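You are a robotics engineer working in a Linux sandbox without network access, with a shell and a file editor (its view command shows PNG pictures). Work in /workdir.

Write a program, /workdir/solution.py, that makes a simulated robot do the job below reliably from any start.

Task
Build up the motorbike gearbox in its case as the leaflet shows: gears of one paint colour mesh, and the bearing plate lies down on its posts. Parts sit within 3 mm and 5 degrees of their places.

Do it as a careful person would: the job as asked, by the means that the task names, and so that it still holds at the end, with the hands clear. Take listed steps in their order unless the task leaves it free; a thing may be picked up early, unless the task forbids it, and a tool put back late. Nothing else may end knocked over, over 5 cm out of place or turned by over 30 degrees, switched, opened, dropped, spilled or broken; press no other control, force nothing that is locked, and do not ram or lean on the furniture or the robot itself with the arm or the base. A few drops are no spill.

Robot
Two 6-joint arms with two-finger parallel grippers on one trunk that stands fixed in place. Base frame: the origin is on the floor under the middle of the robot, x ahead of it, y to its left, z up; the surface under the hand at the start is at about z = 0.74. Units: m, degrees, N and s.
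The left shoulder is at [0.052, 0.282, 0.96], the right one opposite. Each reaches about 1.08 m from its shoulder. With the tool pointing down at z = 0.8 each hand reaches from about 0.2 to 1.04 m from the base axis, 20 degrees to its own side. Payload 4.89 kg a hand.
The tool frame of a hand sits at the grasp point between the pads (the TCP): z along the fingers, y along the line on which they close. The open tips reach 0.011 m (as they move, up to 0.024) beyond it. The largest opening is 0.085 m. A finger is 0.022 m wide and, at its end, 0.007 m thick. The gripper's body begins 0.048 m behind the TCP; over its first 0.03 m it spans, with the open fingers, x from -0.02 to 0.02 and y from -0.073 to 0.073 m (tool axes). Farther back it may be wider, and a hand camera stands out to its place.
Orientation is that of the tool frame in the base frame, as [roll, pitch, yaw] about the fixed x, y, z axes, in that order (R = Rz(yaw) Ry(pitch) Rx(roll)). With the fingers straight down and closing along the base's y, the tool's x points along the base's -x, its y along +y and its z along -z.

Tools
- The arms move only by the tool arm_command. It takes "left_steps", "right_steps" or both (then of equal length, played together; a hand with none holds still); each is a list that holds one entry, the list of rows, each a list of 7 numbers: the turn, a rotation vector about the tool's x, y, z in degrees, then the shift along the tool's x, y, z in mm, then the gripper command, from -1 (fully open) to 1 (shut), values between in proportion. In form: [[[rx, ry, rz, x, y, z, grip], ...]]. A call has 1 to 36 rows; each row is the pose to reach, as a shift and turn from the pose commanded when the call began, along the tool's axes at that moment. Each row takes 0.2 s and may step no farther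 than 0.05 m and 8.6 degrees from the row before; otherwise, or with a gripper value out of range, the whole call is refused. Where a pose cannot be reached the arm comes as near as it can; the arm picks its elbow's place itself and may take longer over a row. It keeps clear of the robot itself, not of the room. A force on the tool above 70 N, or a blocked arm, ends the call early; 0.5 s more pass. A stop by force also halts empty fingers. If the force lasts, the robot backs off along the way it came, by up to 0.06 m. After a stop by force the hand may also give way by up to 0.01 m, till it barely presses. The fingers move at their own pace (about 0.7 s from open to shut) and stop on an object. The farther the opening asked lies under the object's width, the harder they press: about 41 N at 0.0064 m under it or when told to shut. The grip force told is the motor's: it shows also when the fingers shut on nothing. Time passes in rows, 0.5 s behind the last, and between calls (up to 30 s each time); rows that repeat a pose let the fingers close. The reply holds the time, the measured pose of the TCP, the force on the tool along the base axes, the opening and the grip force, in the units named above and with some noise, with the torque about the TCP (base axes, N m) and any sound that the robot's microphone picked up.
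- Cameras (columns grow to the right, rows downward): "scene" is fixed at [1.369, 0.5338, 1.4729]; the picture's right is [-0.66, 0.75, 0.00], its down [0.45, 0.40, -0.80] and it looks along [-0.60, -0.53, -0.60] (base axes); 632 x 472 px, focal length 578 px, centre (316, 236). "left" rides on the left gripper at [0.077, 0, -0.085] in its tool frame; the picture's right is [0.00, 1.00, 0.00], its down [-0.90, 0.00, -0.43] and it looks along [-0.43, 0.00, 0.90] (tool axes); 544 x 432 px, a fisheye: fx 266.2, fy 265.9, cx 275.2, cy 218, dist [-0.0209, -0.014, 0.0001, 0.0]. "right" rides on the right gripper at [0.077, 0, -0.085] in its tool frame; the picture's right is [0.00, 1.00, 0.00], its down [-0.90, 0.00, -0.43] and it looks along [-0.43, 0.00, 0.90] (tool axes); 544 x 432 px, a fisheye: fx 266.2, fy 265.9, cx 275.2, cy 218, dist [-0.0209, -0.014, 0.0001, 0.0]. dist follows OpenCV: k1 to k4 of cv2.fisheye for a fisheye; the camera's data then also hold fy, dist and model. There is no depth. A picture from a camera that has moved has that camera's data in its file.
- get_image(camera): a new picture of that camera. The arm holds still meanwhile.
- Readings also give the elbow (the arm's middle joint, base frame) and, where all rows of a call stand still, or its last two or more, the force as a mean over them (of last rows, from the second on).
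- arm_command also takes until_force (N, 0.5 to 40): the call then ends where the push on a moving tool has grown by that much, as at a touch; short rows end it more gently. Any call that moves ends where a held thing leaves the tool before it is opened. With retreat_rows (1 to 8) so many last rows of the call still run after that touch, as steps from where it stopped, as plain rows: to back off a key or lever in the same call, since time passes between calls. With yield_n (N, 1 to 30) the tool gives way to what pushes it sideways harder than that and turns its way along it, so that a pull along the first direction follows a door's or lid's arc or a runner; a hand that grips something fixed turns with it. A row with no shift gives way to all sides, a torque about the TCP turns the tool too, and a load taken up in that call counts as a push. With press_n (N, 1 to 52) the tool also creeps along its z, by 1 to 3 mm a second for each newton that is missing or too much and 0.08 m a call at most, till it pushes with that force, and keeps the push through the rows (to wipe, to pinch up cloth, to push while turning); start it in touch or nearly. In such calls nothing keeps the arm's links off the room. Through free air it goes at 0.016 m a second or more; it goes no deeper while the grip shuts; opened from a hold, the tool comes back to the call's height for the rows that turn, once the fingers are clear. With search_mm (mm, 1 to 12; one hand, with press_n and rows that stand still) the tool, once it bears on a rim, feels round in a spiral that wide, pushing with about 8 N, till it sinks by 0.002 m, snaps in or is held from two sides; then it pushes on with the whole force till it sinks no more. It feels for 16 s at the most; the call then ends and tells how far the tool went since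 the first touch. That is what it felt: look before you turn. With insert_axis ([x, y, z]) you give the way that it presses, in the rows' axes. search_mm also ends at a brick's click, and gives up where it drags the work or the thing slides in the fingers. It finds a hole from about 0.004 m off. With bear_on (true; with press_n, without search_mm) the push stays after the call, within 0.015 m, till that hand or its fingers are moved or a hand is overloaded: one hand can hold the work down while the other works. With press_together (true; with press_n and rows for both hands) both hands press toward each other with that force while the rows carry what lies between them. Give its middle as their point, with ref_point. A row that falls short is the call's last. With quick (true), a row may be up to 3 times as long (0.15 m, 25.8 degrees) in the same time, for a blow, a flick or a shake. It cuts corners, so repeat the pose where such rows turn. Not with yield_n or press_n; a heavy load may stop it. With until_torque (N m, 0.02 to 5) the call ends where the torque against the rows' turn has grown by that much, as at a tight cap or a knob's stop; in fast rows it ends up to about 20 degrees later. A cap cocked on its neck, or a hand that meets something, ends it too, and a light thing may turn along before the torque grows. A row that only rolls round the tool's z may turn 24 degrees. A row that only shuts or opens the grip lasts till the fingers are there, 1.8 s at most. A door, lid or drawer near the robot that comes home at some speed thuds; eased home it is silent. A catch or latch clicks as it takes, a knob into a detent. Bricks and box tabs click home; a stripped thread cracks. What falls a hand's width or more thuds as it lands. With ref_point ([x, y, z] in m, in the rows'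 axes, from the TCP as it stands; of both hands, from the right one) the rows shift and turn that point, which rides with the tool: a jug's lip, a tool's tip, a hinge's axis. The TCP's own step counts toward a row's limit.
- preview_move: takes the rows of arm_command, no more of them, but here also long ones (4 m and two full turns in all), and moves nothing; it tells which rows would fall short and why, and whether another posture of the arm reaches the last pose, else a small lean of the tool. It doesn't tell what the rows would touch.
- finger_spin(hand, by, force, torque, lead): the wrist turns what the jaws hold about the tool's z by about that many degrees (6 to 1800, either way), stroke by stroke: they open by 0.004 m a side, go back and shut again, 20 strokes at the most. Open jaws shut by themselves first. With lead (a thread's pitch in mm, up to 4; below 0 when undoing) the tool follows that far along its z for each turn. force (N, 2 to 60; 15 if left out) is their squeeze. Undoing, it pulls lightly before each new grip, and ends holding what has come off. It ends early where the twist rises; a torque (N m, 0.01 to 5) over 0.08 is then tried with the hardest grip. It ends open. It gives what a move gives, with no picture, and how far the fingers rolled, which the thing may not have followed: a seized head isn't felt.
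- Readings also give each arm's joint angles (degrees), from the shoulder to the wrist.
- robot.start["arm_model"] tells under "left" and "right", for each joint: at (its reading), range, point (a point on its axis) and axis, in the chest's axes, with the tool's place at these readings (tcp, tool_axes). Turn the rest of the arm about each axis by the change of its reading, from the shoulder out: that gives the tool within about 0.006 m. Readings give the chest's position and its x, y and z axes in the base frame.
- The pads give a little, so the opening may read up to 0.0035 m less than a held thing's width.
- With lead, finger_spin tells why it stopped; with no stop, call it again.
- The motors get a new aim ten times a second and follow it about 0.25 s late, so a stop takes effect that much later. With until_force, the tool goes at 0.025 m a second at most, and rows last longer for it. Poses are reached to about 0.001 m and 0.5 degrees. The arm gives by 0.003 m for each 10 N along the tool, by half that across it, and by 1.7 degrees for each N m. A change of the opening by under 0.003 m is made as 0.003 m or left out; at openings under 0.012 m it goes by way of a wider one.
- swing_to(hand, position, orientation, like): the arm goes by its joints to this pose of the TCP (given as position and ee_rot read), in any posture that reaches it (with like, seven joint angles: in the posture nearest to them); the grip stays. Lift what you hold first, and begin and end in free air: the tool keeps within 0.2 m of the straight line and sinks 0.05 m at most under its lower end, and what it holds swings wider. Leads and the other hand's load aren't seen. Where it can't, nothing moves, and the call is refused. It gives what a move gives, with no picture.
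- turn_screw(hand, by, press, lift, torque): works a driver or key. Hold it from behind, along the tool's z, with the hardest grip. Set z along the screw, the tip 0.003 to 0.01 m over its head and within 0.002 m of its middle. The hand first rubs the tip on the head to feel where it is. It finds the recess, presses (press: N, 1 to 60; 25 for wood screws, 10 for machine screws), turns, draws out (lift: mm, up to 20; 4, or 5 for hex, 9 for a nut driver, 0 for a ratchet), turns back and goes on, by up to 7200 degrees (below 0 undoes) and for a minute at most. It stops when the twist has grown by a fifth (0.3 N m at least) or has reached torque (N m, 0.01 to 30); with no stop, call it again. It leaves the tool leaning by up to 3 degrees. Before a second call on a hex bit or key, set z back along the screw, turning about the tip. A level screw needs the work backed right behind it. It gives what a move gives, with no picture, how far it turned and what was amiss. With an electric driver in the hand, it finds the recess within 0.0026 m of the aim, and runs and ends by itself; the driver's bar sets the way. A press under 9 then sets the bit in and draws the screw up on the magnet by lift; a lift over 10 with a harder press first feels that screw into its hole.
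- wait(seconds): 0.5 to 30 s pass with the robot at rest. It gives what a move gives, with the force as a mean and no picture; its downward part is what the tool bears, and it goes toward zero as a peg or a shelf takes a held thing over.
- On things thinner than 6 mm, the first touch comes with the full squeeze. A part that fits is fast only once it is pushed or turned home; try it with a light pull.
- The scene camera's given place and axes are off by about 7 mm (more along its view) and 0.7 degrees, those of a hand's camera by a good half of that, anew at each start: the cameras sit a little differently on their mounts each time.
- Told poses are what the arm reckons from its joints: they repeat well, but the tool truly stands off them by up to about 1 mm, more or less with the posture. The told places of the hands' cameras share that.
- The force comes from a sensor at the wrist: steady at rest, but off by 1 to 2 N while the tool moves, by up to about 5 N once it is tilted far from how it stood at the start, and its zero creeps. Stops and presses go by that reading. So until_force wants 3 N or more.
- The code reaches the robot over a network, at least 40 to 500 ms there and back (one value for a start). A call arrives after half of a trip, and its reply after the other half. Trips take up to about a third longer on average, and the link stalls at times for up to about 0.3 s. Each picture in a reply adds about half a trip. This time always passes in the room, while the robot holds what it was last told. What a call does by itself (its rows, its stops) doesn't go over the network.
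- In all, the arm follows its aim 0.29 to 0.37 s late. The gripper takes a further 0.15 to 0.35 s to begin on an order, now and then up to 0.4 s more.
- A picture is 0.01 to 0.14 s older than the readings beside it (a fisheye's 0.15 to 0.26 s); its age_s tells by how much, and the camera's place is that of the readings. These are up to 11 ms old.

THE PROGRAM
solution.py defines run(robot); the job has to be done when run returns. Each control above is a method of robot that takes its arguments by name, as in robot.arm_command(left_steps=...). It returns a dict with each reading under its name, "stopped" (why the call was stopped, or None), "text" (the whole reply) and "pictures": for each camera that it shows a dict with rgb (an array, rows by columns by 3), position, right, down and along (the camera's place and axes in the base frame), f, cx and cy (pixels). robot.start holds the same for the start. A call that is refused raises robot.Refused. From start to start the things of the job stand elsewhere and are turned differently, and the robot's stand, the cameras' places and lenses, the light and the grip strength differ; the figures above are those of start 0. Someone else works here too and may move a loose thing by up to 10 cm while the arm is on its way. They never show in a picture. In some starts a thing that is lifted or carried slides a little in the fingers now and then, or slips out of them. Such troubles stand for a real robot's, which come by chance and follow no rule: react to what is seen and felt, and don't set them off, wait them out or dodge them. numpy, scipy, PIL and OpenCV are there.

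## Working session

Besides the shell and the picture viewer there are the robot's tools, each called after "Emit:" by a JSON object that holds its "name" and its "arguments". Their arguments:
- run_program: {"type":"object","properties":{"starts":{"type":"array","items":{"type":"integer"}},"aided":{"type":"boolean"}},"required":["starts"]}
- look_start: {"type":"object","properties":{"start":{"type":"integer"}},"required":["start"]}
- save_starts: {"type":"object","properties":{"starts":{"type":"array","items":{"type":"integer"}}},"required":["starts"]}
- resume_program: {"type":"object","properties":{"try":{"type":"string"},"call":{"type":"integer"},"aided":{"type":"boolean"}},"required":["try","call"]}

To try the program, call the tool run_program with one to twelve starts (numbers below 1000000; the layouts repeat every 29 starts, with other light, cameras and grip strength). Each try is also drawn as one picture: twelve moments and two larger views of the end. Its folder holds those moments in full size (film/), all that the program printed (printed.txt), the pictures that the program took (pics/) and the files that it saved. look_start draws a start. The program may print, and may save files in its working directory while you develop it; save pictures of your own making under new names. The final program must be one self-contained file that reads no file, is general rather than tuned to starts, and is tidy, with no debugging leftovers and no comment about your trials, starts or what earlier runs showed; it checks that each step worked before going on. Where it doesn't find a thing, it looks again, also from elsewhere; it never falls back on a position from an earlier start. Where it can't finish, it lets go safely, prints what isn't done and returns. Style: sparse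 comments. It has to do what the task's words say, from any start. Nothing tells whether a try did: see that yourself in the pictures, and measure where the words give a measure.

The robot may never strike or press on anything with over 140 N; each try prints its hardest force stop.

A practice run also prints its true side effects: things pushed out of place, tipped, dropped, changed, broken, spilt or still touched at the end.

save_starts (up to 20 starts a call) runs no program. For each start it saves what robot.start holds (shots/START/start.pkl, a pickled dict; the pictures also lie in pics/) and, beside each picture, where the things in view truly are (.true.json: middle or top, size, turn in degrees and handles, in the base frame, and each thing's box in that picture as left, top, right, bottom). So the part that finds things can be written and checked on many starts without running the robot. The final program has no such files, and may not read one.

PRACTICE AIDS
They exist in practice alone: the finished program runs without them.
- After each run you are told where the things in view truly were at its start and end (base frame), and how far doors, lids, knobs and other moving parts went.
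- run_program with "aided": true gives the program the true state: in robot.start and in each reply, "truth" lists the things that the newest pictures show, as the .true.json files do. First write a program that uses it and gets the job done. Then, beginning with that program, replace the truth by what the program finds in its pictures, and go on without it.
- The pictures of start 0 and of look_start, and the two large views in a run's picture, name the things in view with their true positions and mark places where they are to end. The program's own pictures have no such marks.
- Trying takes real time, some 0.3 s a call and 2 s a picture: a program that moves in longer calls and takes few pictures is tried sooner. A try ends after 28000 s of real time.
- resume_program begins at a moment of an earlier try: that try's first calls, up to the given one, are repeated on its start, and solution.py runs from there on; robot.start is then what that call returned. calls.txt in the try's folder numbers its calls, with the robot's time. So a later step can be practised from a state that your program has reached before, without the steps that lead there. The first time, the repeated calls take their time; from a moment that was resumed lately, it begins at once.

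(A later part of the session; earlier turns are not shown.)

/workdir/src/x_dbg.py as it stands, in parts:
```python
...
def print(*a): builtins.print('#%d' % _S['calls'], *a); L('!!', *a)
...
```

```bash
cd /workdir; cat src/p6_job.py
```

```text
class Job:
    """Looks over the bench, then fits the parts one by one."""

    def __init__(self, robot):
        readings = dict(robot.start)
        self.robot, self.hands = robot, [Hand(robot, name, readings) for name in HANDS]
        self.hand, self.parts = self.hands[0], parts_in_order()
        self.case, self.clutter, self.rack_block = None, None, None
        self.leaflets, self.fixed, self.round = [], [], []

    def room(self, without=None, later=False):
        """The bench as it is, or as it will be later, when it is the turn of the part left out."""
        before = self.parts[:self.parts.index(without)] if later else []
        blocks = [part.block() for part in self.parts if part.centre is not None and part not in (without, *before)]
        blocks += [block(*[part.place_in(self.case)] * 2, part.width / 2, part.seat + part.height) for part in before]
        return Room(self.leaflets, self.fixed + self.rack() + blocks, self.clutter)

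    def go(self, hand, goal):
        """Brings a hand to a pose, the other one out of the way first."""
        if hand is not self.hand:
            self.go(self.hand, self.hand.rest)
            self.hand = hand
        route = self.room().route(hand, hand.pose, goal, hand.gap, hand.hold.balls if hand.hold else ())
        if route is None:
            raise Trouble(f'the {hand.name} arm finds no free way')
        hand.move(*route)

    def viewpoint(self, hand, point, distance, yaw, part):
        """(cost, pose) of the free pose that looks at a point most nearly from this distance and side."""
        turn, lean, farther = patch(np.arange(-180, 180, 15), np.arange(-50, 21, 10), (0, 0.03, 0.08)).T
        poses = hand.unwound(backed(make_pose(point, yaw + turn, lean), distance + farther))
        sight = np.linspace(point, poses[:, :3] + tool_axes(poses) @ CAMERA, 20)[2:]
        hidden = self.room(part).distance(sight, 0).min(0) < 6 * MM
        cost = abs(turn) / 60 + abs(lean) / 25 + farther / 0.035 + 2 * hidden * (part is not None)
        cost[self.room().clearance(hand, poses, OPEN) < 0.015] = np.inf
        return cost.min(), poses[cost.argmin()]

    def look_at(self, hand, point, distance, yaws, part=None):
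        views = []
        for yaw in yaws:
            cost, pose = self.viewpoint(hand, point, distance, yaw, part)
            if np.isfinite(cost):
                self.go(hand, pose)
                if hand.grip > -1:
                    hand.set_gap(OPEN)
                views.append(hand.look().mask_leaflets(self.leaflets if self.clutter else []))
        return views

    def survey(self):
        """Finds the case and the leaflets from high up; gives each hand's pictures."""
        views = {hand: [View(self.robot.start['pictures'][hand.name])] for hand in self.hands}
        for hand in self.hands:
            hand.move(shifted(hand.pose, 0.06 * UP), hand.rest)
        for turn in (0, 40):
            for hand in self.hands:
                for x, y, yaw, lean in SURVEY:
                    hand.move(make_pose((x, y * hand.side, TABLE + 0.345), (yaw + turn * (not lean)) * hand.side, lean))
                    views[hand].append(hand.look())
                hand.move(hand.rest)
                hand.tint = np.median([view.tint for view in views[hand]], 0)
            self.case = find_case(sum(views.values(), []))
            if self.case:
                self.leaflets = find_leaflets(sum(views.values(), []), self.case.middle)
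                return views
        raise Trouble('the case was not found')

    def measure_case(self, views):
        """Each hand measures the case for itself, and with it how its camera sits."""
        self.fixed = [block(self.case.middle, self.case.middle, 1.0, SHAFT_TOP)]
        for hand in self.hands:
            for distance in (0.1, 0.13):
                yaws = hand.swing(self.case.middle) + np.array([-135, -70, 0, 70, 135])
                views[hand] += self.look_at(hand, self.case.middle + 0.06 * UP, distance, yaws)
                hand.mount, hand.case, holes_seen = calibrate(views[hand], self.case, np.zeros(6))
                if holes_seen >= 18:
                    break
            else:
                raise Trouble(f'the {hand.name} camera could not measure the case')
            self.case = hand.case
            for yaw in np.arange(-22.5, -180, -45) * hand.side:
                for view in self.look_at(hand, self.case.middle + 0.06 * UP - 0.06 * heading(yaw), 0.1, [yaw]):
                    self.round.append((hand, hand.pose, view))
                    views[hand].append(view)
        self.fixed = self.case.blocks()

    def sightings(self, part, chart):
        """Where a chart shows the part, apart from the case, the rack and the other parts."""
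        others = [other for other in self.parts if other.centre is not None and other is not part]
        taken = [other.block() for other in others if other.sure or other.paint != part.paint or not self.clutter]
        taken += self.rack() * ('shaft' not in part.name)
        vacant = ~covered(chart.points, taken, 4 * MM) & ~self.case.holds(chart.points)
        vacant &= np.min([apart(chart.points, hand.base) for hand in self.hands], 0) < 1.14
        return [found[1:] for found in part.sightings(chart, self.case, vacant) if not covered(found[1], taken, 4 * MM)]

    def rack(self):
        """The rack runs on from the input shaft past the output shaft."""
        first, second = (part.centre for part in self.parts[:2])
        if self.rack_block is None and first is not None and second is not None and apart(first, second) < 0.06:
            way = heading(bearing(second - first))
            return [block(first - 0.005 * way, first + 0.205 * way, 0.022, TABLE + 0.022)]
        return self.rack_block or []

    def take_stock(self, views):
        self.leaflets = find_leaflets(views, self.case.middle)
        views = [view.mask_leaflets(self.leaflets) for view in views]
        chart = Chart(views, self.case.middle - 0.46, self.case.middle + 0.46, 2 * MM)
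        for k in (PLATE, *range(2, 12), 1, 0, DRUM, 12, 13):
            part = self.parts[k]
            found = self.sightings(part, chart)
            if k == 0 and self.parts[1].centre is not None:
                part.last_seen = self.parts[1].centre
                found = [f for f in found if apart(f[0], part.last_seen) < 0.06]
            if found:
                part.centre, part.axis = found[0]
                part.hints = [centre for centre, _ in found[1:5]]
        self.clutter = Clutter(Chart(views, (0.25, -0.85), (1.2, 0.85), 4 * MM), self.case)
        self.clutter.forget(self.room().blocks)

    def can_seat(self, hand, hold):
        """The handiest free pose in which a held part sits in its place, if there is one."""
        part = hold.part
        poses = hand.unwound(part.seatings(hold, hand.case))
        poses[:, 2] = np.maximum(poses[:, 2], SHAFT_TOP - PALM if isinstance(part, Ring) else 0)
        room, way = self.room(part), np.linspace(0, SHAFT_TOP + 0.015 - part.seat, 4)
        free = np.min([room.clearance(hand, shifted(poses, rise * UP), part.width + 0.01) for rise in way], 0)
        free = np.minimum(free, MM if abs(hold.upright_lean) < 2 else 6 * MM)
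        return poses[free.argmax()] if (free > 0).any() else None

    def choose_grasp(self, part, hands, groups=None, later=False):
        """(hand, poses from the grasp outward, whether it can be fitted as it is then held), or None."""
        room, options = self.room(part, later), []
        for rank, poses in enumerate(list(part.grasps())[:groups]):
            for hand in hands:
                ways, free = room.ways_out(hand, part, poses)
                merit = np.minimum(free, 0.012) - abs(ways[:, 0, 3] - hand.pose[3]) * 1e-5 + 2 * MM * (hand is self.hand)
                for k in np.argsort(-merit)[:2]:
                    if free[k] > 0.5 * MM:
                        direct = self.can_seat(hand, Hold(part, ways[k, 0], 0)) is not None
                        options.append(((free[k] > 3 * MM, direct, -rank, merit[k]), (hand, ways[k], direct)))
            if any(all(score[:2]) for score, _ in options):
                break
        return max(options, key=lambda option: option[0])[1] if options else None

    def grasp_at(self, part, centre, axis, groups):
        """The grasp that a part would have in its turn, if it were there."""
        known, part.centre, part.axis = (part.centre, part.axis), centre, axis
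        grasp = self.choose_grasp(part, self.hands, groups, later=True)
        part.centre, part.axis = known
        return grasp

    def nearest_hand(self, point):
        return min(self.hands, key=lambda hand: apart(point, hand.base) - 0.1 * (hand is self.hand))

    def leads(self, part):
        """Where the part may be: where it was, then whatever looks like it, ever farther from there."""
        if part.centre is not None:
            part.last_seen = part.centre
            yield part.centre, part.axis
        start = at_height(self.case.middle if part.last_seen is None else part.last_seen, TABLE)
        spots = self.case.middle + patch(np.arange(-1.5, 2) * 0.2, np.arange(-2, 3) * 0.21)
        hints = [at_height(hint, TABLE) for hint in part.hints if not covered(hint, self.room(part).blocks, 0)]
        for spot in [start] + hints + sorted(spots, key=lambda s: apart(s, start)):
            hand = self.nearest_hand(spot)
            views = self.look_at(hand, spot, 0.17, hand.swing(spot) + np.array([-120, 0, 120]))
            if views:
                yield from self.sightings(part, Chart(views, spot - 0.2, spot + 0.2, 1.5 * MM))[:3]

    def find(self, part):
        """Measures the part from close by, with the hand that is to take it."""
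        doubted, expected = list(part.misleads), part.centre
        for centre, axis in self.leads(part):
            doubts = sum(apart(centre, place) < 0.01 for place in doubted)
            if doubts > 1:
                continue
            part.centre, part.axis = centre, axis
            grasp = self.choose_grasp(part, self.hands)
            hand = grasp[0] if grasp else self.nearest_hand(centre)
            yaw = grasp[1][0, 3] if grasp else hand.swing(centre)
            turns = np.arange(isinstance(part, Rod) + doubts, -1, -1) * np.copysign(80, hand.swing(centre) - yaw)
            views = self.look_at(hand, centre, 0.1 if part.long else 0.07, yaw + turns, part)
            likeness, part.centre, part.axis = part.inspect(views, self.case)
            if likeness > 0.33:
                for other in self.parts:
                    if other is not part and not other.fitted and other.centre is not None and covered(other.centre, [part.block()], 0):
                        other.centre, other.last_seen, other.sure = None, expected, False
                part.hints, part.sure = [], True
                self.clutter.forget([part.block()] + self.rack())
                return hand
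            doubted.append(centre)
            part.centre = None
        raise Missing(f'the {part.name} was not found')

    def take(self, hand, way, part):
        grasp, lifted, clear = way
        self.go(hand, clear)
        hand.set_gap(part.width + SPREAD)
        hand.probe(lifted, grasp)
        if np.linalg.norm(hand.position - grasp[:3]) > 2.5 * MM:
            hand.move(backed(hand.pose, 0.02))
            raise Trouble(f'the fingers met something on their way to the {part.name}')
        pose = hand.pose
        hand.set_gap(0)
        if not -2.5 * MM < hand.gap - part.width < 1.2 * MM:
            part.misleads.append(part.centre)
            hand.release(max(hand.gap, part.width))
            hand.move(lifted, clear)
            raise Trouble(f'the fingers did not close on the {part.name}')
        hand.hold, part.centre = Hold(part, pose, hand.gap), None
        hand.move(*(shifted(stage, pose[:3] - grasp[:3]) for stage in way[1:]), step=0.015)

    def put(self, hand, pose):
        """Lowers the held part to this pose and lets go, if it gets there."""
        hold, part = hand.hold, hand.hold.part
        self.go(hand, shifted(pose, 0.03 * UP))
        hand.settle(shifted(pose, 0.03 * UP), 0.7 * MM)
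        hand.probe(shifted(pose, -4 * MM * UP), force=3.5)
        if hand.position[2] - pose[2] > 9 * MM:
            return False
        part.centre, part.axis = hold.placed(pose)
        hand.release(part.width + 6 * MM)
        hand.move(backed(hand.pose, part.height - part.bite + 0.02), step=0.015)
        return True

    def set_down(self, hand):
        """Stands the held part on a free spot, or lays it there, so that it can be taken better."""
        hold, room = hand.hold, self.room()
        part, spots = hold.part, self.case.middle + patch(np.arange(-0.24, 0.25, 0.03), np.arange(-0.36, 0.37, 0.03))
        spots = spots[(room.distance(spots + 5 * MM * UP, part.width / 2) > 0.03) & ~self.case.holds(spots)]
        spots = sorted(spots, key=lambda s: apart(s, hand.position) + apart(s, self.case.middle) + apart(s, hand.base))
        for lean, groups in ((hold.upright_lean, 1), (hold.pose[4], 4))[::-1 if part.long else 1]:
            rest = part.height / 2 if lean == hold.upright_lean else part.width / 2
            for spot in spots[:40]:
                poses = hand.unwound(hold.poses(spot + rest * UP, np.arange(0, 360, 15), lean))
                free = np.min([room.clearance(hand, stage, part.width + SPREAD, hold.balls)
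                               for stage in (poses, shifted(poses, 0.03 * UP), backed(poses, 0.04))], 0)
                for pose in sorted(poses[free > 6 * MM], key=lambda p: abs(p[3] - hand.pose[3]))[:12:3]:
                    again = self.grasp_at(part, *hold.placed(pose), groups)
                    if again and (again[2] or part.lying and not part.long):
                        if self.put(hand, pose):
                            return
                        break
        raise Trouble(f'there is no free spot for the {part.name}')

    def lower(self, hand, part, seated):
        """Feels the held part into its hole or onto its shaft, and a gear into mesh."""
        def rise():
            return hand.position[2] - seated[2]

        mouth = part.mouth - hand.hold.placed(seated)[0][2] + part.height / 2
        slide = part.slide(hand.look(), *hand.hold.placed(hand.pose)) @ heading(seated[3])
        for along, across in TRIES:
            aim = shifted(seated, turned(np.array([along * MM - slide, across * MM, 0]), seated[3]))
            if not hand.probe(shifted(aim, (mouth + 8 * MM) * UP)):
                hand.settle(shifted(aim, (mouth + 8 * MM) * UP))
                hand.probe(shifted(aim, -MM * UP), force=6)
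            if part.tight:
                hand.press(40, 10, search_mm=4)
                return
            if rise() < mouth - 4 * MM:
                break
            hand.move(shifted(hand.pose, 8 * MM * UP))
        else:
            raise Trouble(f'the {part.name} does not go in')
        for turn in (1, -1, 2, -2, 3, -3, 0.5, -0.5, 1.5, -1.5, 2.5, -2.5) if part.teeth else ():
            if rise() > 7 * MM:
                hand.move(shifted(hand.pose, 2 * MM * UP), make_pose(aim[:3] + (rise() + 2 * MM) * UP, aim[3] + turn * 60 / part.teeth))
                hand.probe(make_pose(aim[:3] - MM * UP, hand.pose[3]), force=6)

    def press_home(self, part):
        """Bears on the fitted part with the finger tips; tells how far it stands above its place."""
        heights = []
        for hole, gap in part.touches():
            top, options = part.seat + part.height, []
            for hand in self.hands:
                poses = hand.unwound(make_pose(at_height(hand.case.holes[hole], OVER), hand.case.angle + np.array([0, 180])))
                cost = abs(poses[:, 3] - hand.pose[3]) + 400 * (hand is not self.hand)
                options += zip(cost + 1000 * (self.room().clearance(hand, poses, gap, (), 1) < 0), (hand, hand), poses)
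            _, hand, above = min(options, key=lambda option: option[0])
            self.go(hand, above)
            hand.set_gap(gap)
            hand.settle(above, 0.8 * MM)
            hand.probe(make_pose(at_height(above, top + TIPS - 5 * MM), above[3]))
            height = hand.position[2] - TIPS - top
            if height > (-3 * MM if part.tight else 1.5 * MM):
                height = hand.press(part.push, 12)[2] - TIPS - top
            hand.move(above, step=0.02)
            heights.append(height)
        return max(heights, key=abs)

    def seat(self, hand, part, seated):
        above = shifted(seated, (SHAFT_TOP + 0.015 - part.seat) * UP)
        self.go(hand, above)
        try:
            self.lower(hand, part, seated)
        except Slipped as trouble:
            print(f'{trouble} over its place')
        part.let_go = True
        hand.release(part.width)
        hand.move(shifted(hand.pose, (OVER - hand.position[2]) * UP), step=0.02)

    def confirm(self, part):
        height, part.let_go = self.press_home(part), False
        part.last_seen, part.fitted = part.place_in(self.hand.case), abs(height) < 2.2 * MM
        if height > -2.2 * MM:
            part.centre, part.axis = part.last_seen + height * UP, part.axis_in(self.hand.case)
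        if not part.fitted:
            raise Trouble(f'the {part.name} is not home: the fingers felt {height / MM:+.0f} mm')

    def plan_sweep(self, part, holds):
        """(hand, hold, pose beside the part, stroke) with which a slanting rod pushes a far part within reach."""
        room, radius = self.room(part), (part.height if part.lying else part.width) / 2
        for push in np.vstack([around(36) * length for length in (0.05, 0.07, 0.09, 0.12, 0.15)]):
            if room.distance(np.linspace(part.centre, part.centre + push), radius).min() < 5 * MM:
                continue
            yaw, stroke = wrap(bearing(push) + 90, 180), push + RUN_UP * unit(push)
            foot = at_height(part.centre - unit(push) * (radius + 5.5 * MM + RUN_UP) + 4 * MM * heading(yaw), TABLE + 6 * MM)
            for (hand, hold), tilt in itertools.product(holds, (55, 50, 45, 40)):
                centre = backed(make_pose(foot, yaw, tilt), hold.part.height / 2)[:3]
                pose = hand.unwound(hold.poses(centre, yaw, hold.upright_lean + tilt))
                path = np.linspace(pose, shifted(pose, stroke), 8)
                free = room.clearance(hand, np.r_[path, shifted(path, 0.04 * UP)], hold.part.width, hold.balls).min()
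                if free > 5 * MM:
                    if self.grasp_at(part, part.centre + 0.8 * push, part.axis, 12):
                        return hand, hold, pose, stroke
                    break
        return None

    def sweep_in(self, part):
        """Pushes a part that is out of reach along the bench with a shaft or the drum; tells whether it could."""
        rods = [rod for rod in (*self.parts[:2], self.parts[DRUM]) if not rod.fitted and rod.centre is not None and rod is not part]
        grasps = {(hand, rod): self.choose_grasp(rod, [hand]) for rod in rods for hand in self.hands}
        plan = self.plan_sweep(part, [(hand, Hold(rod, grasp[1][0], 0)) for (hand, rod), grasp in grasps.items() if grasp])
        if plan:
            hand, hold, pose, stroke = plan
            grasp, lifted, clear = grasps[hand, hold.part][1]
            self.take(hand, (grasp, lifted, clear), hold.part)
            self.go(hand, shifted(pose, 0.04 * UP))
            hand.probe(pose)
            hand.probe(shifted(hand.pose, stroke), force=10)
            part.centre = part.centre + stroke - RUN_UP * unit(stroke)
            beside = shifted(hand.pose, -RUN_UP * unit(stroke))
            hand.move(beside, shifted(beside, 0.04 * UP), step=0.015)
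            self.put(hand, grasp)
        return bool(plan)

    def pick_up(self, part):
        stuck = part.centre is not None and apart(part.centre, part.place_in(self.hand.case)) < MM
        hand = self.hand if stuck else self.find(part)
        grasp = self.choose_grasp(part, [hand]) or self.choose_grasp(part, self.hands)
        if grasp is None:
            if not self.sweep_in(part):
                part.misleads.append(part.centre)
            raise Trouble(f'the {part.name} could not be taken where it was')
        self.take(*grasp[:2], part)
        return grasp[0]

    def move_aside(self, part):
        """Moves a part that could not be taken in its turn; tells whether there is no more to do."""
        if part.centre is None or self.choose_grasp(part, self.hands, 12, later=True):
            return True
        self.find(part)
        if self.choose_grasp(part, self.hands, 12, later=True):
            return True
        grasp = self.choose_grasp(part, self.hands, 12)
        if grasp is None:
            return not self.sweep_in(part)
        self.take(*grasp[:2], part)
        return False

    def fit(self, part):
        if not part.let_go:
            hand = self.pick_up(part)
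            seated = self.can_seat(hand, hand.hold)
            if seated is None:
                return False
            self.seat(hand, part, seated)
        self.confirm(part)
        return True

    def persist(self, step, part):
        """Repeats a step, each time with empty fingers, till it tells that it is done."""
        for _ in range(12):
            try:
                if self.hand.hold:
                    self.set_down(self.hand)
                if step(part):
                    return
            except Missing:
                raise
            except (Trouble, self.robot.Refused) as trouble:
                print(f'Trying again: {trouble}.')
        raise Trouble(f'too many tries with the {part.name}')

    def build(self):
        views = self.survey()
        self.measure_case(views)
        self.take_stock(sum(views.values(), []))
        for k in (DRUM, 1, 0):
            self.find(self.parts[k])
        self.rack_block = self.rack()
        for step in (self.move_aside, self.fit):
            for part in self.parts:
                self.persist(step, part)

    def finish(self):
        if self.hand.hold:
            self.set_down(self.hand)
        self.go(self.hand, self.hand.rest)


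def run(robot):
    job = Job(robot)
    for stage in (job.build, job.finish):
        try:
            stage()
        except (Trouble, robot.Refused) as trouble:
            print(f'Stopped: {trouble}.')
    left = [part.name for part in job.parts if not part.fitted]
    print(f'Not fitted: {", ".join(left)}.' if left else 'The gearbox is built up.')
```

```bash
cd /workdir; cat t11.py t11.sh drops.py kin.py truth.py; ls runs | tail -30; df -h . | tail -1
```

```text
from drops import *
import os,dev
if os.environ.get('PAR'): dev.SH,dev.A0,dev.A1,dev.NEG=eval(os.environ['PAR'])
HARD='59reinge 59bepl 67cado 67sedr 72thco 72cado 72bepl 73reouge 73reinge 73thco 73cado 75blouge 75thco 75bepl 82thco'
I=[];sel=sys.argv[1:]
for r,name,k,A,B,K,t in drops():
    if name[9:] not in sel: continue
    t0=time.time();P=parts_in_order();p=P[k]
    if name[9:]+short(p.name) not in HARD: continue
    near=lambda b:min(A,key=lambda a:np.linalg.norm(np.subtract(r.pics[a][2]['position'],r.pics[b][2]['position'])))
    for q in P[:K]: q.centre=q.place_in(r.case)
    ch=Change([(r.view(b),r.view(near(b))) for b in B],r.case,r.case.blocks(),[q.block() for q in P[:K]]);t1=time.time()
    bl=ch.blobs(p.width)[:2];t2=time.time();F=sorted((ch.fit(p,c) for c in bl),key=lambda f:-f[0])
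    if not F: print(name[9:],short(p.name),'none');continue
    q,c,ax=F[0]
    print(name[9:]+short(p.name),'%.2f'%q,*['e%.0f'%(np.linalg.norm(u['centre']-c)*1e3) for u in t],'t%d'%np.degrees(np.arccos(ax[2])),*['/%d'%u['tilt'] for u in t])
    V=sorted([v for v in ch.views if v.read(c+around(8)*.02,'clear').min()>.9] or ch.views,key=lambda v:v.grain(c));p.centre,p.axis=c,ax
    m=p.balls()[:,:3] if k==15 else c+p.pieces().reshape(-1,3)@Rotation.align_vectors([ax],[UP])[0].as_matrix().T
    I.append(crop(V[0],c,.22 if k==15 else .11,170,m));cv2.putText(I[-1],name[9:]+short(p.name),(2,12),0,.45,(0,255,255))
I+=[I[0]*0]*(-len(I)%8);cv2.imwrite('v/d%s.png'%sel[0],np.vstack([np.hstack(I[k:k+8]) for k in range(0,len(I),8)]))
for p in "$@"; do echo "== $p"; (PAR=$p python3 t11.py 59 67 72 > v/k0.txt 2>&1 &  PAR=$p python3 t11.py 73 75 82 > v/k1.txt 2>&1; wait); cat v/k0.txt v/k1.txt | tr '\n' '|'; echo; done
from dev import *
def drops(pat='027_*'):
    """(run, name, part index, views before, views after, first round, truth)"""
    for d in sorted(glob.glob('runs/'+pat+'/log.pkl')):
        name=d.split('/')[1];r=Run(name);S=[l.split() for l in open('runs/%s/dbg.txt'%name) if 'SNAP' in l]
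        N=[[n for n in sorted(r.pics) if int(s[3])<n<=int(s[0])] for s in S]
        def T(ns):
            o=[]
            for n in ns:
                o+=[t for t in r.pics[n][3] if not any(u['name']==t['name'] and np.linalg.norm(np.subtract(u['centre'],t['centre']))<.004 for u in o)]
            return o
        for k in range(1,len(S)):
            p=parts_in_order()[int(S[k][5])];a=T(N[k-1])
            t=[t for t in T(N[k]) if myname(t['name'])==p.name and not any(np.linalg.norm(np.subtract(u['centre'],t['centre']))<.004 for u in a)]
            yield r,name,int(S[k][5]),N[k-1],N[k],int(S[0][5]),t
if __name__=='__main__':
    I=[]
    for r,name,k,A,B,K,t in drops():
        print(name[9:],short(parts_in_order()[k].name),len(B),[((r.case.local(np.array(u['centre']))*1e3).round().astype(int).tolist(),u['tilt']) for u in t])
        if t:
            c=np.array(t[-1]['centre']);V=[r.view(n) for n in B];V=sorted([v for v in V if v.read(c+around(8)*.02,'clear').min()>.9] or V,key=lambda v:v.grain(c))
            I.append(crop(V[0],c,.2 if k==15 else .12,200));cv2.putText(I[-1],name[9:]+short(parts_in_order()[k].name),(2,12),0,.45,(0,255,255))
    I+=[I[0]*0]*(-len(I)%7);cv2.imwrite('v/a.png',np.vstack([np.hstack(I[k:k+7]) for k in range(0,len(I),7)]))
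"""kinematic dry run: perception replaced by truth, contacts faked"""
from dev import *
class R:
    Refused=KeyError
    def __init__(s,n): s.start=start(0); s.r={k:v for k,v in s.start.items() if k!='pictures'}; s.n=0
    def arm_command(s,**k):
        s.n+=1;h=[h for h in HANDS if h+'_steps' in k][0];row=np.array(k[h+'_steps'][0]);Q=Rotation.from_euler('xyz',s.r[h+'_ee_rot'],degrees=True)
        d=np.diff(np.vstack([np.zeros(7),row]),axis=0);W=Rotation.from_rotvec(np.vstack([np.zeros(3),row[:,:3]]),degrees=True)
        assert len(row)<=36 and np.linalg.norm(d[:,3:6],axis=1).max()<50 and np.degrees((W[:-1].inv()*W[1:]).magnitude()).max()<8.6
        s.r[h+'_position']=s.r[h+'_position']+Q.apply(row[-1,3:6])*1e-3;s.r[h+'_ee_rot']=(Q*Rotation.from_rotvec(row[-1,:3],degrees=True)).as_euler('xyz',degrees=True)
        s.r[h+'_finger_gap']=max(.0425*(1-row[-1,6]),s.w);return dict(s.r,stopped=None)
for c in (Part,Rod): c.inspect=lambda s,v,c:(1,s.centre,s.axis)
for c in (Ring,Plate,Rod): c.slide=Part.slide
class FV:
    def mask_leaflets(s,*a): return s
Hand.look=lambda s:FV()
ph=Job.press_home;Job.press_home=lambda s,p:ph(s,p)*0
tk=Job.take
def take(s,h,w,p):
    s.robot.w=p.width;tk(s,h,w,p);O.append('%s:%s%s'%(short(p.name),h.name[0],'%+d'%w[0][4] if w[0][4] else ''))
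Job.take=take
ps=Job.plan_sweep
def plan(s,p,q):
    r=ps(s,p,q);O.append('<sweep %s %d@%d yaw%d lean%d>'%(short(p.name),np.linalg.norm(r[3])*1e3,bearing(r[3]),r[2][3],r[2][4]) if r else '<NO SWEEP %s>'%short(p.name));return r
Job.plan_sweep=plan
rt=Room.route
def route(s,h,a,b,g,l=()):
    r=rt(s,h,a,b,g,l)
    if r is None: print('no route',h.name,a,b,g,len(l),(s.clearance(h,np.linspace(a,b,12),g,l)*1e3).round())
    return r
Room.route=route
Job.sightings=lambda *a:[]
for n in map(int,sys.argv[1:]) if len(sys.argv)>1 else sorted(CAL):
    r=R(n);r.w=0;j=Job(r);T=truth(n%29);O=[];t0=time.time();j.case,j.leaflets=layout(n);j.fixed=j.case.blocks()
    j.clutter=Clutter.__new__(Clutter);j.clutter.chart=ch=Chart([],(0.25,-0.85),(1.2,0.85),4*MM);m=n if n in CAL else 18;S=pickle.load(open('v/stock%d.pkl'%m,'rb'))[1]
    loc=j.case.local(ch.points);c=np.clip(np.int32(np.round((layout(m)[0].place(loc)[...,:2]-(.25,-.85))/.004)),0,np.subtract(S.shape[1:],1))
    j.clutter.solid=S[:,c[...,0],c[...,1]]&((loc[...,0]<-.3)&(loc[...,1]<.18)&(loc[...,1]>-.25)|(m==n))
    for p in j.parts:
        t=[t for t in T if myname(t['name'])==p.name]
        if not t: p.skip=1;continue
        t=t[0];T.remove(t);p.centre=np.array(t['centre'])
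        if 'plate' in p.name: p.axis=heading(t['yaw'])
        elif t['tilt']>45: p.axis=heading(t['yaw']+90)
    j.rack_block=j.rack();j.clutter.forget(j.room().blocks)
    for h in j.hands: h.case=j.case;h.move(h.rest)
    for f,p in [(f,p) for f in (j.move_aside,j.fit) for p in j.parts if not hasattr(p,'skip')]:
        try: j.persist(f,p)
        except Trouble as e: print(e);j.hand.hold=None
    j.finish();print(n,r.n,'%.0fs'%(time.time()-t0),*[o for k,o in enumerate(O) if O[k-2:k]!=[o,o] and (o[-1] not in 'lr' or o[:4] in ('sedr','bepl','insh','oush'))])
import json,glob,pickle,numpy as np
def truth(s):
    T=[]
    for c in ('scene','right','left'):
        try: d=json.load(open(f'/workdir/shots/{s}/pics/000_{c}.true.json'))
        except Exception: continue
        for t in d['things']:
            if not any(u['name']==t['name'] and u['centre']==t['centre'] for u in T): T.append(t)
    return T
def start(s): return pickle.load(open(f'/workdir/shots/{s}/start.pkl','rb'))
021_start0
022_start1
023_start1
024_start1
024_start12
024_start18
024_start4
025_start12
025_start18
025_start4
025_start8
026_start29
026_start31
026_start32
026_start34
026_start36
026_start39
026_start40
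026_start45
026_start50
026_start52
026_start54
026_start57
027_start59
027_start64
027_start67
027_start72
027_start73
027_start75
027_start82
/dev/vda        252G  3.6G   78G   5% /
```

View /workdir/start0/pics/000_scene.png

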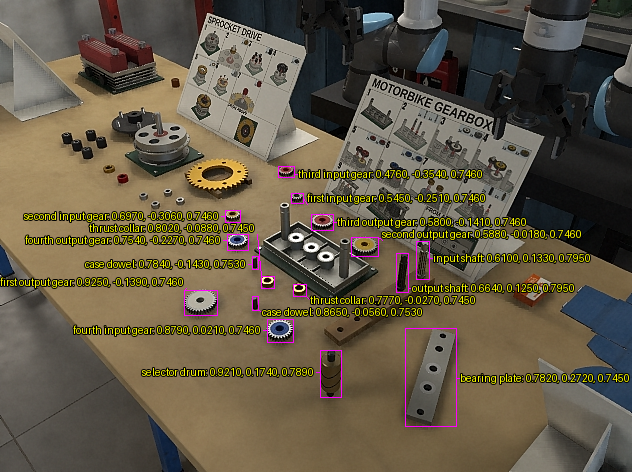

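```bash
cd /workdir; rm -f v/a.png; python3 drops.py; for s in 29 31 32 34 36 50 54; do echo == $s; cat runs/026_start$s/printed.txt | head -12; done
```

```text
59 insh 8 [([-47, -313, 8], 93)]
59 oush 8 [([91, -228, 8], 93)]
59 reinge 8 [([-113, 70, 10], 16)]
59 bepl 8 [([53, 84, 22], 164)]
67 whouge 8 [([22, 174, 6], 180)]
67 whinge 8 [([-221, -245, 6], 180)]
67 yeinge 8 [([-10, 114, 6], 180)]
67 thco 8 []
67 cado 8 []
67 sedr 8 []
72 yeouge 8 [([51, -102, 6], 180)]
72 yeinge 8 [([-1, -141, 6], 0)]
72 thco 8 [([-25, -17, 23], 90)]
72 cado 8 [([-50, 23, 17], 90)]
72 cado 8 [([77, -18, 17], 90)]
72 bepl 8 [([67, -68, 22], 31)]
73 reouge 8 [([22, -145, 11], 16)]
73 reinge 8 [([-61, -6, 51], 90)]
73 thco 8 [([16, 32, 17], 0)]
73 cado 8 [([-8, 27, 17], 90)]
73 sedr 8 [([-131, 20, 49], 0)]
75 blinge 8 [([-225, 189, 6], 180)]
75 blouge 8 [([-34, 26, 28], 144)]
75 thco 8 [([-78, 30, 23], 90)]
75 thco 8 [([2, -91, 5], 0)]
75 cado 8 [([71, -114, 5], 90)]
75 bepl 8 [([77, -135, 12], 20)]
82 thco 8 []
82 thco 8 []
82 cado 8 []
82 cado 8 []
82 sedr 8 []
82 bepl 8 []
== 29
#169 Trying again: the fingers met something on their way to the yellow output gear.
#278 Trying again: the red input gear is not home: the fingers felt +6 mm.
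#318 Trying again: the blue input gear slipped out of the fingers.
#352 Trying again: the blue output gear slipped out of the fingers.
#515 The gearbox is built up.
== 31
#114 the white output gear slipped out of the fingers over its place
#411 Trying again: the bearing plate slipped out of the fingers.
#580 Stopped: the bearing plate was not found.
#582 Not fitted: bearing plate.
== 32
#450 The gearbox is built up.
== 34
#493 The gearbox is built up.
== 36
#489 The gearbox is built up.
== 50
#249 Trying again: the red input gear slipped out of the fingers.
#369 Trying again: the case dowel could not be taken where it was.
#381 Trying again: the case dowel could not be taken where it was.
#470 Trying again: the fingers did not close on the case dowel.
#495 Trying again: the fingers did not close on the case dowel.
#509 Trying again: the fingers did not close on the case dowel.
#527 Trying again: the fingers did not close on the case dowel.
#541 Trying again: the fingers did not close on the case dowel.
#562 Trying again: the fingers did not close on the case dowel.
#587 Trying again: the fingers did not close on the case dowel.
#601 Trying again: the fingers did not close on the case dowel.
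#619 Trying again: the fingers did not close on the case dowel.
== 54
#182 Trying again: the yellow input gear slipped out of the fingers.
#319 Stopped: too many tries with the yellow input gear.
#326 Not fitted: yellow input gear, red output gear, red input gear, blue input gear, blue output gear, thrust collar, thrust collar, case dowel, case dowel, selector drum, bearing plate.
```

View /workdir/v/a.png

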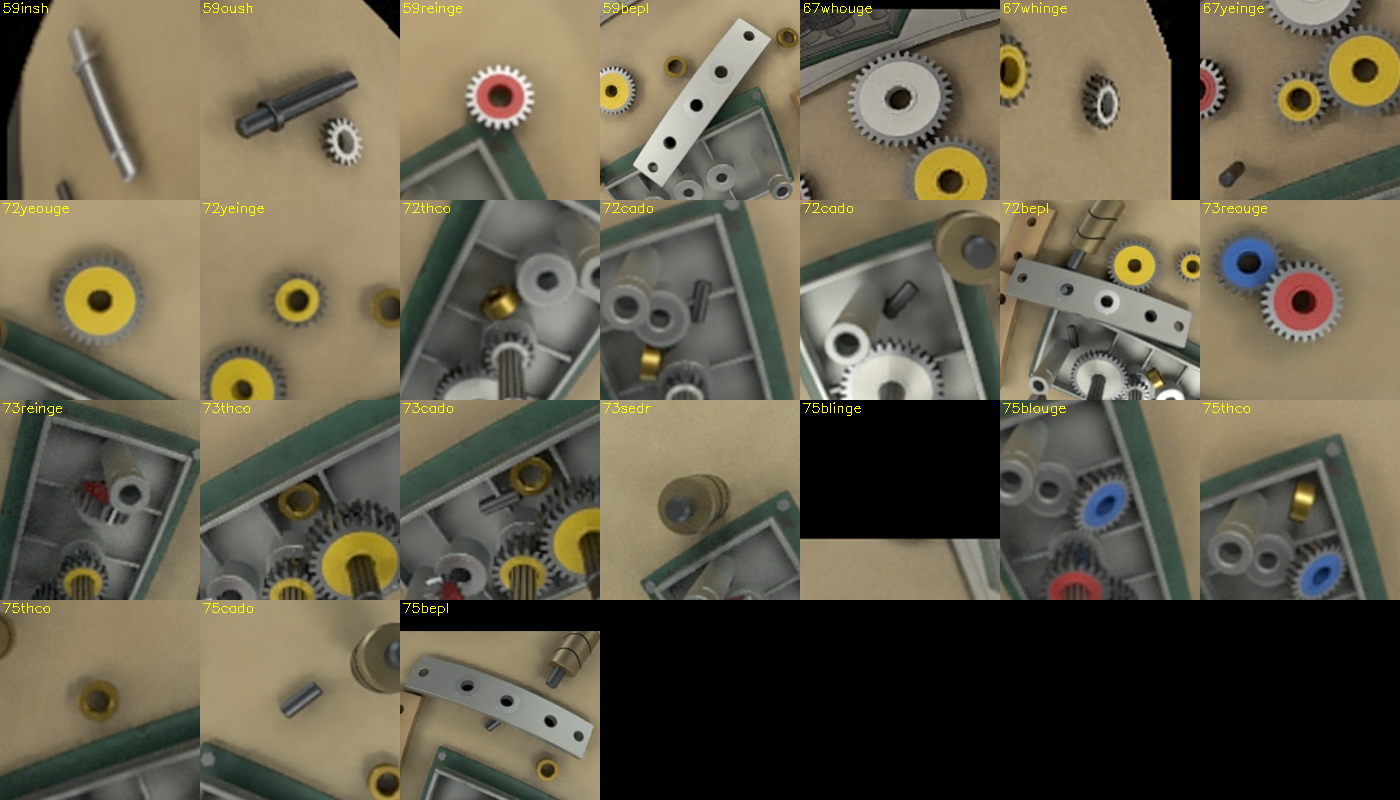

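```bash
cd /workdir; cat > lk.py <<'E'
import glob,re,collections,sys,numpy as np
D=collections.defaultdict(list);F=collections.defaultdict(list)
for pat in sys.argv[1:]:
  for f in glob.glob('runs/%s_*/dbg.txt'%pat):
    for l in open(f):
        m=re.search(r'inspect (.*?) (\d\.\d\d) \[.*?\] \[.*?\] (true\[(.*?)\]|-)',l)
        if m:
            e=np.linalg.norm([float(x) for x in m[4].split()]) if m[4] else 99
            (D if e<4 else F)[m[1]].append(float(m[2]))
for k in D: print(k,len(D[k]),sorted(D[k])[:5],'med',np.median(D[k]),'| off:',sorted(F[k])[::-1][:6])
E
python3 lk.py 02[5-6]; grep -h "left the tool" runs/02[4-7]_*/all.txt | cut -c1-230
```

```text
selector drum 21 [0.56, 0.57, 0.59, 0.59, 0.61] med 0.63 | off: []
output shaft 22 [0.6, 0.61, 0.61, 0.62, 0.63] med 0.66 | off: []
input shaft 22 [0.4, 0.41, 0.42, 0.43, 0.44] med 0.475 | off: []
case dowel 28 [0.48, 0.53, 0.56, 0.57, 0.73] med 0.81 | off: [0.44, 0.43, 0.43, 0.42, 0.42, 0.41]
bearing plate 11 [1.0, 1.0, 1.0, 1.0, 1.0] med 1.0 | off: [0.0]
white output gear 10 [0.94, 0.94, 0.94, 0.98, 0.98] med 0.985 | off: []
white input gear 9 [0.7, 0.7, 0.82, 0.82, 0.92] med 0.92 | off: []
yellow output gear 10 [0.93, 0.93, 0.93, 0.93, 0.95] med 0.965 | off: [0.0]
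yellow input gear 20 [0.7, 0.7, 0.7, 0.7, 0.82] med 0.82 | off: []
red output gear 10 [0.74, 0.74, 0.74, 0.84, 0.84] med 0.84 | off: []
red input gear 8 [0.69, 0.69, 0.8, 0.8, 0.8] med 0.8 | off: []
blue input gear 9 [0.97, 0.97, 0.97, 0.97, 0.99] med 0.99 | off: []
blue output gear 9 [0.94, 0.99, 0.99, 0.99, 1.0] med 1.0 | off: []
thrust collar 15 [0.59, 0.7, 0.72, 0.72, 0.84] med 0.84 | off: []
318 l 7 [ -0.2   0.1   0.3  -0.1  -0.1 -37.7   1. ] -> [839.8  21.7 802.9] [-179.8, 0.1, 159.7] [0.0, -0.4, -0.5] 0.0344 stopped in row 7 (left hand): the held thing left the tool; the commanded pose is now the measured one
352 r 19 [  -0.    -0.  -105.7  123.9  160.5  -87.1    1. ] -> [ 740.7 -183.9  853. ] [180.0, 0.3, -176.6] [0.0, 0.0, -0.2] 0.018 stopped in row 4 (right hand): the held thing left the tool; the commanded pose is now the measured 
114 r 16 [-0.  -0.2  0.2 -0.3  0.1 76.7  1. ] until_force=6 -> [ 789.  -119.3  824. ] [179.0, -0.1, -93.5] [0.4, -0.1, 0.3] 0.0228 stopped in row 14 (right hand): the held thing left the tool; the commanded pose is now the measure
411 r 15 [  -0.1   -0.2   78.3  -98.3 -252.7  -87.4    1. ] -> [771.1   8.7 891.1] [-180.0, 0.1, 134.1] [0.7, -0.2, -0.2] 0.0013 stopped in row 5 (right hand): the held thing left the tool; the commanded pose is now the measured o
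249 r 7 [ -0.1   0.1  -0.1  -0.    0.  -37.9   1. ] -> [ 634.1 -179.3  804.3] [-180.0, -0.4, -39.6] [-0.3, -0.2, -0.4] 0.0275 stopped in row 7 (right hand): the held thing left the tool; the commanded pose is now the measured one
182 r 6 [  0.1   0.   -0.2  -1.3   0.  -38.7   1. ] -> [ 930.  -106.7  805.3] [-179.9, 9.7, -159.7] [0.1, 0.4, 0.0] 0.0 stopped in row 6 (right hand): the held thing left the tool; the commanded pose is now the measured one
332 l 7 [ -0.   -0.1   0.2   0.1  -0.  -38.1   1. ] -> [805.  172.5 805.1] [-180.0, -0.1, 20.2] [0.1, 1.0, 0.1] 0.0 stopped in row 7 (left hand): the held thing left the tool; the commanded pose is now the measured one
```

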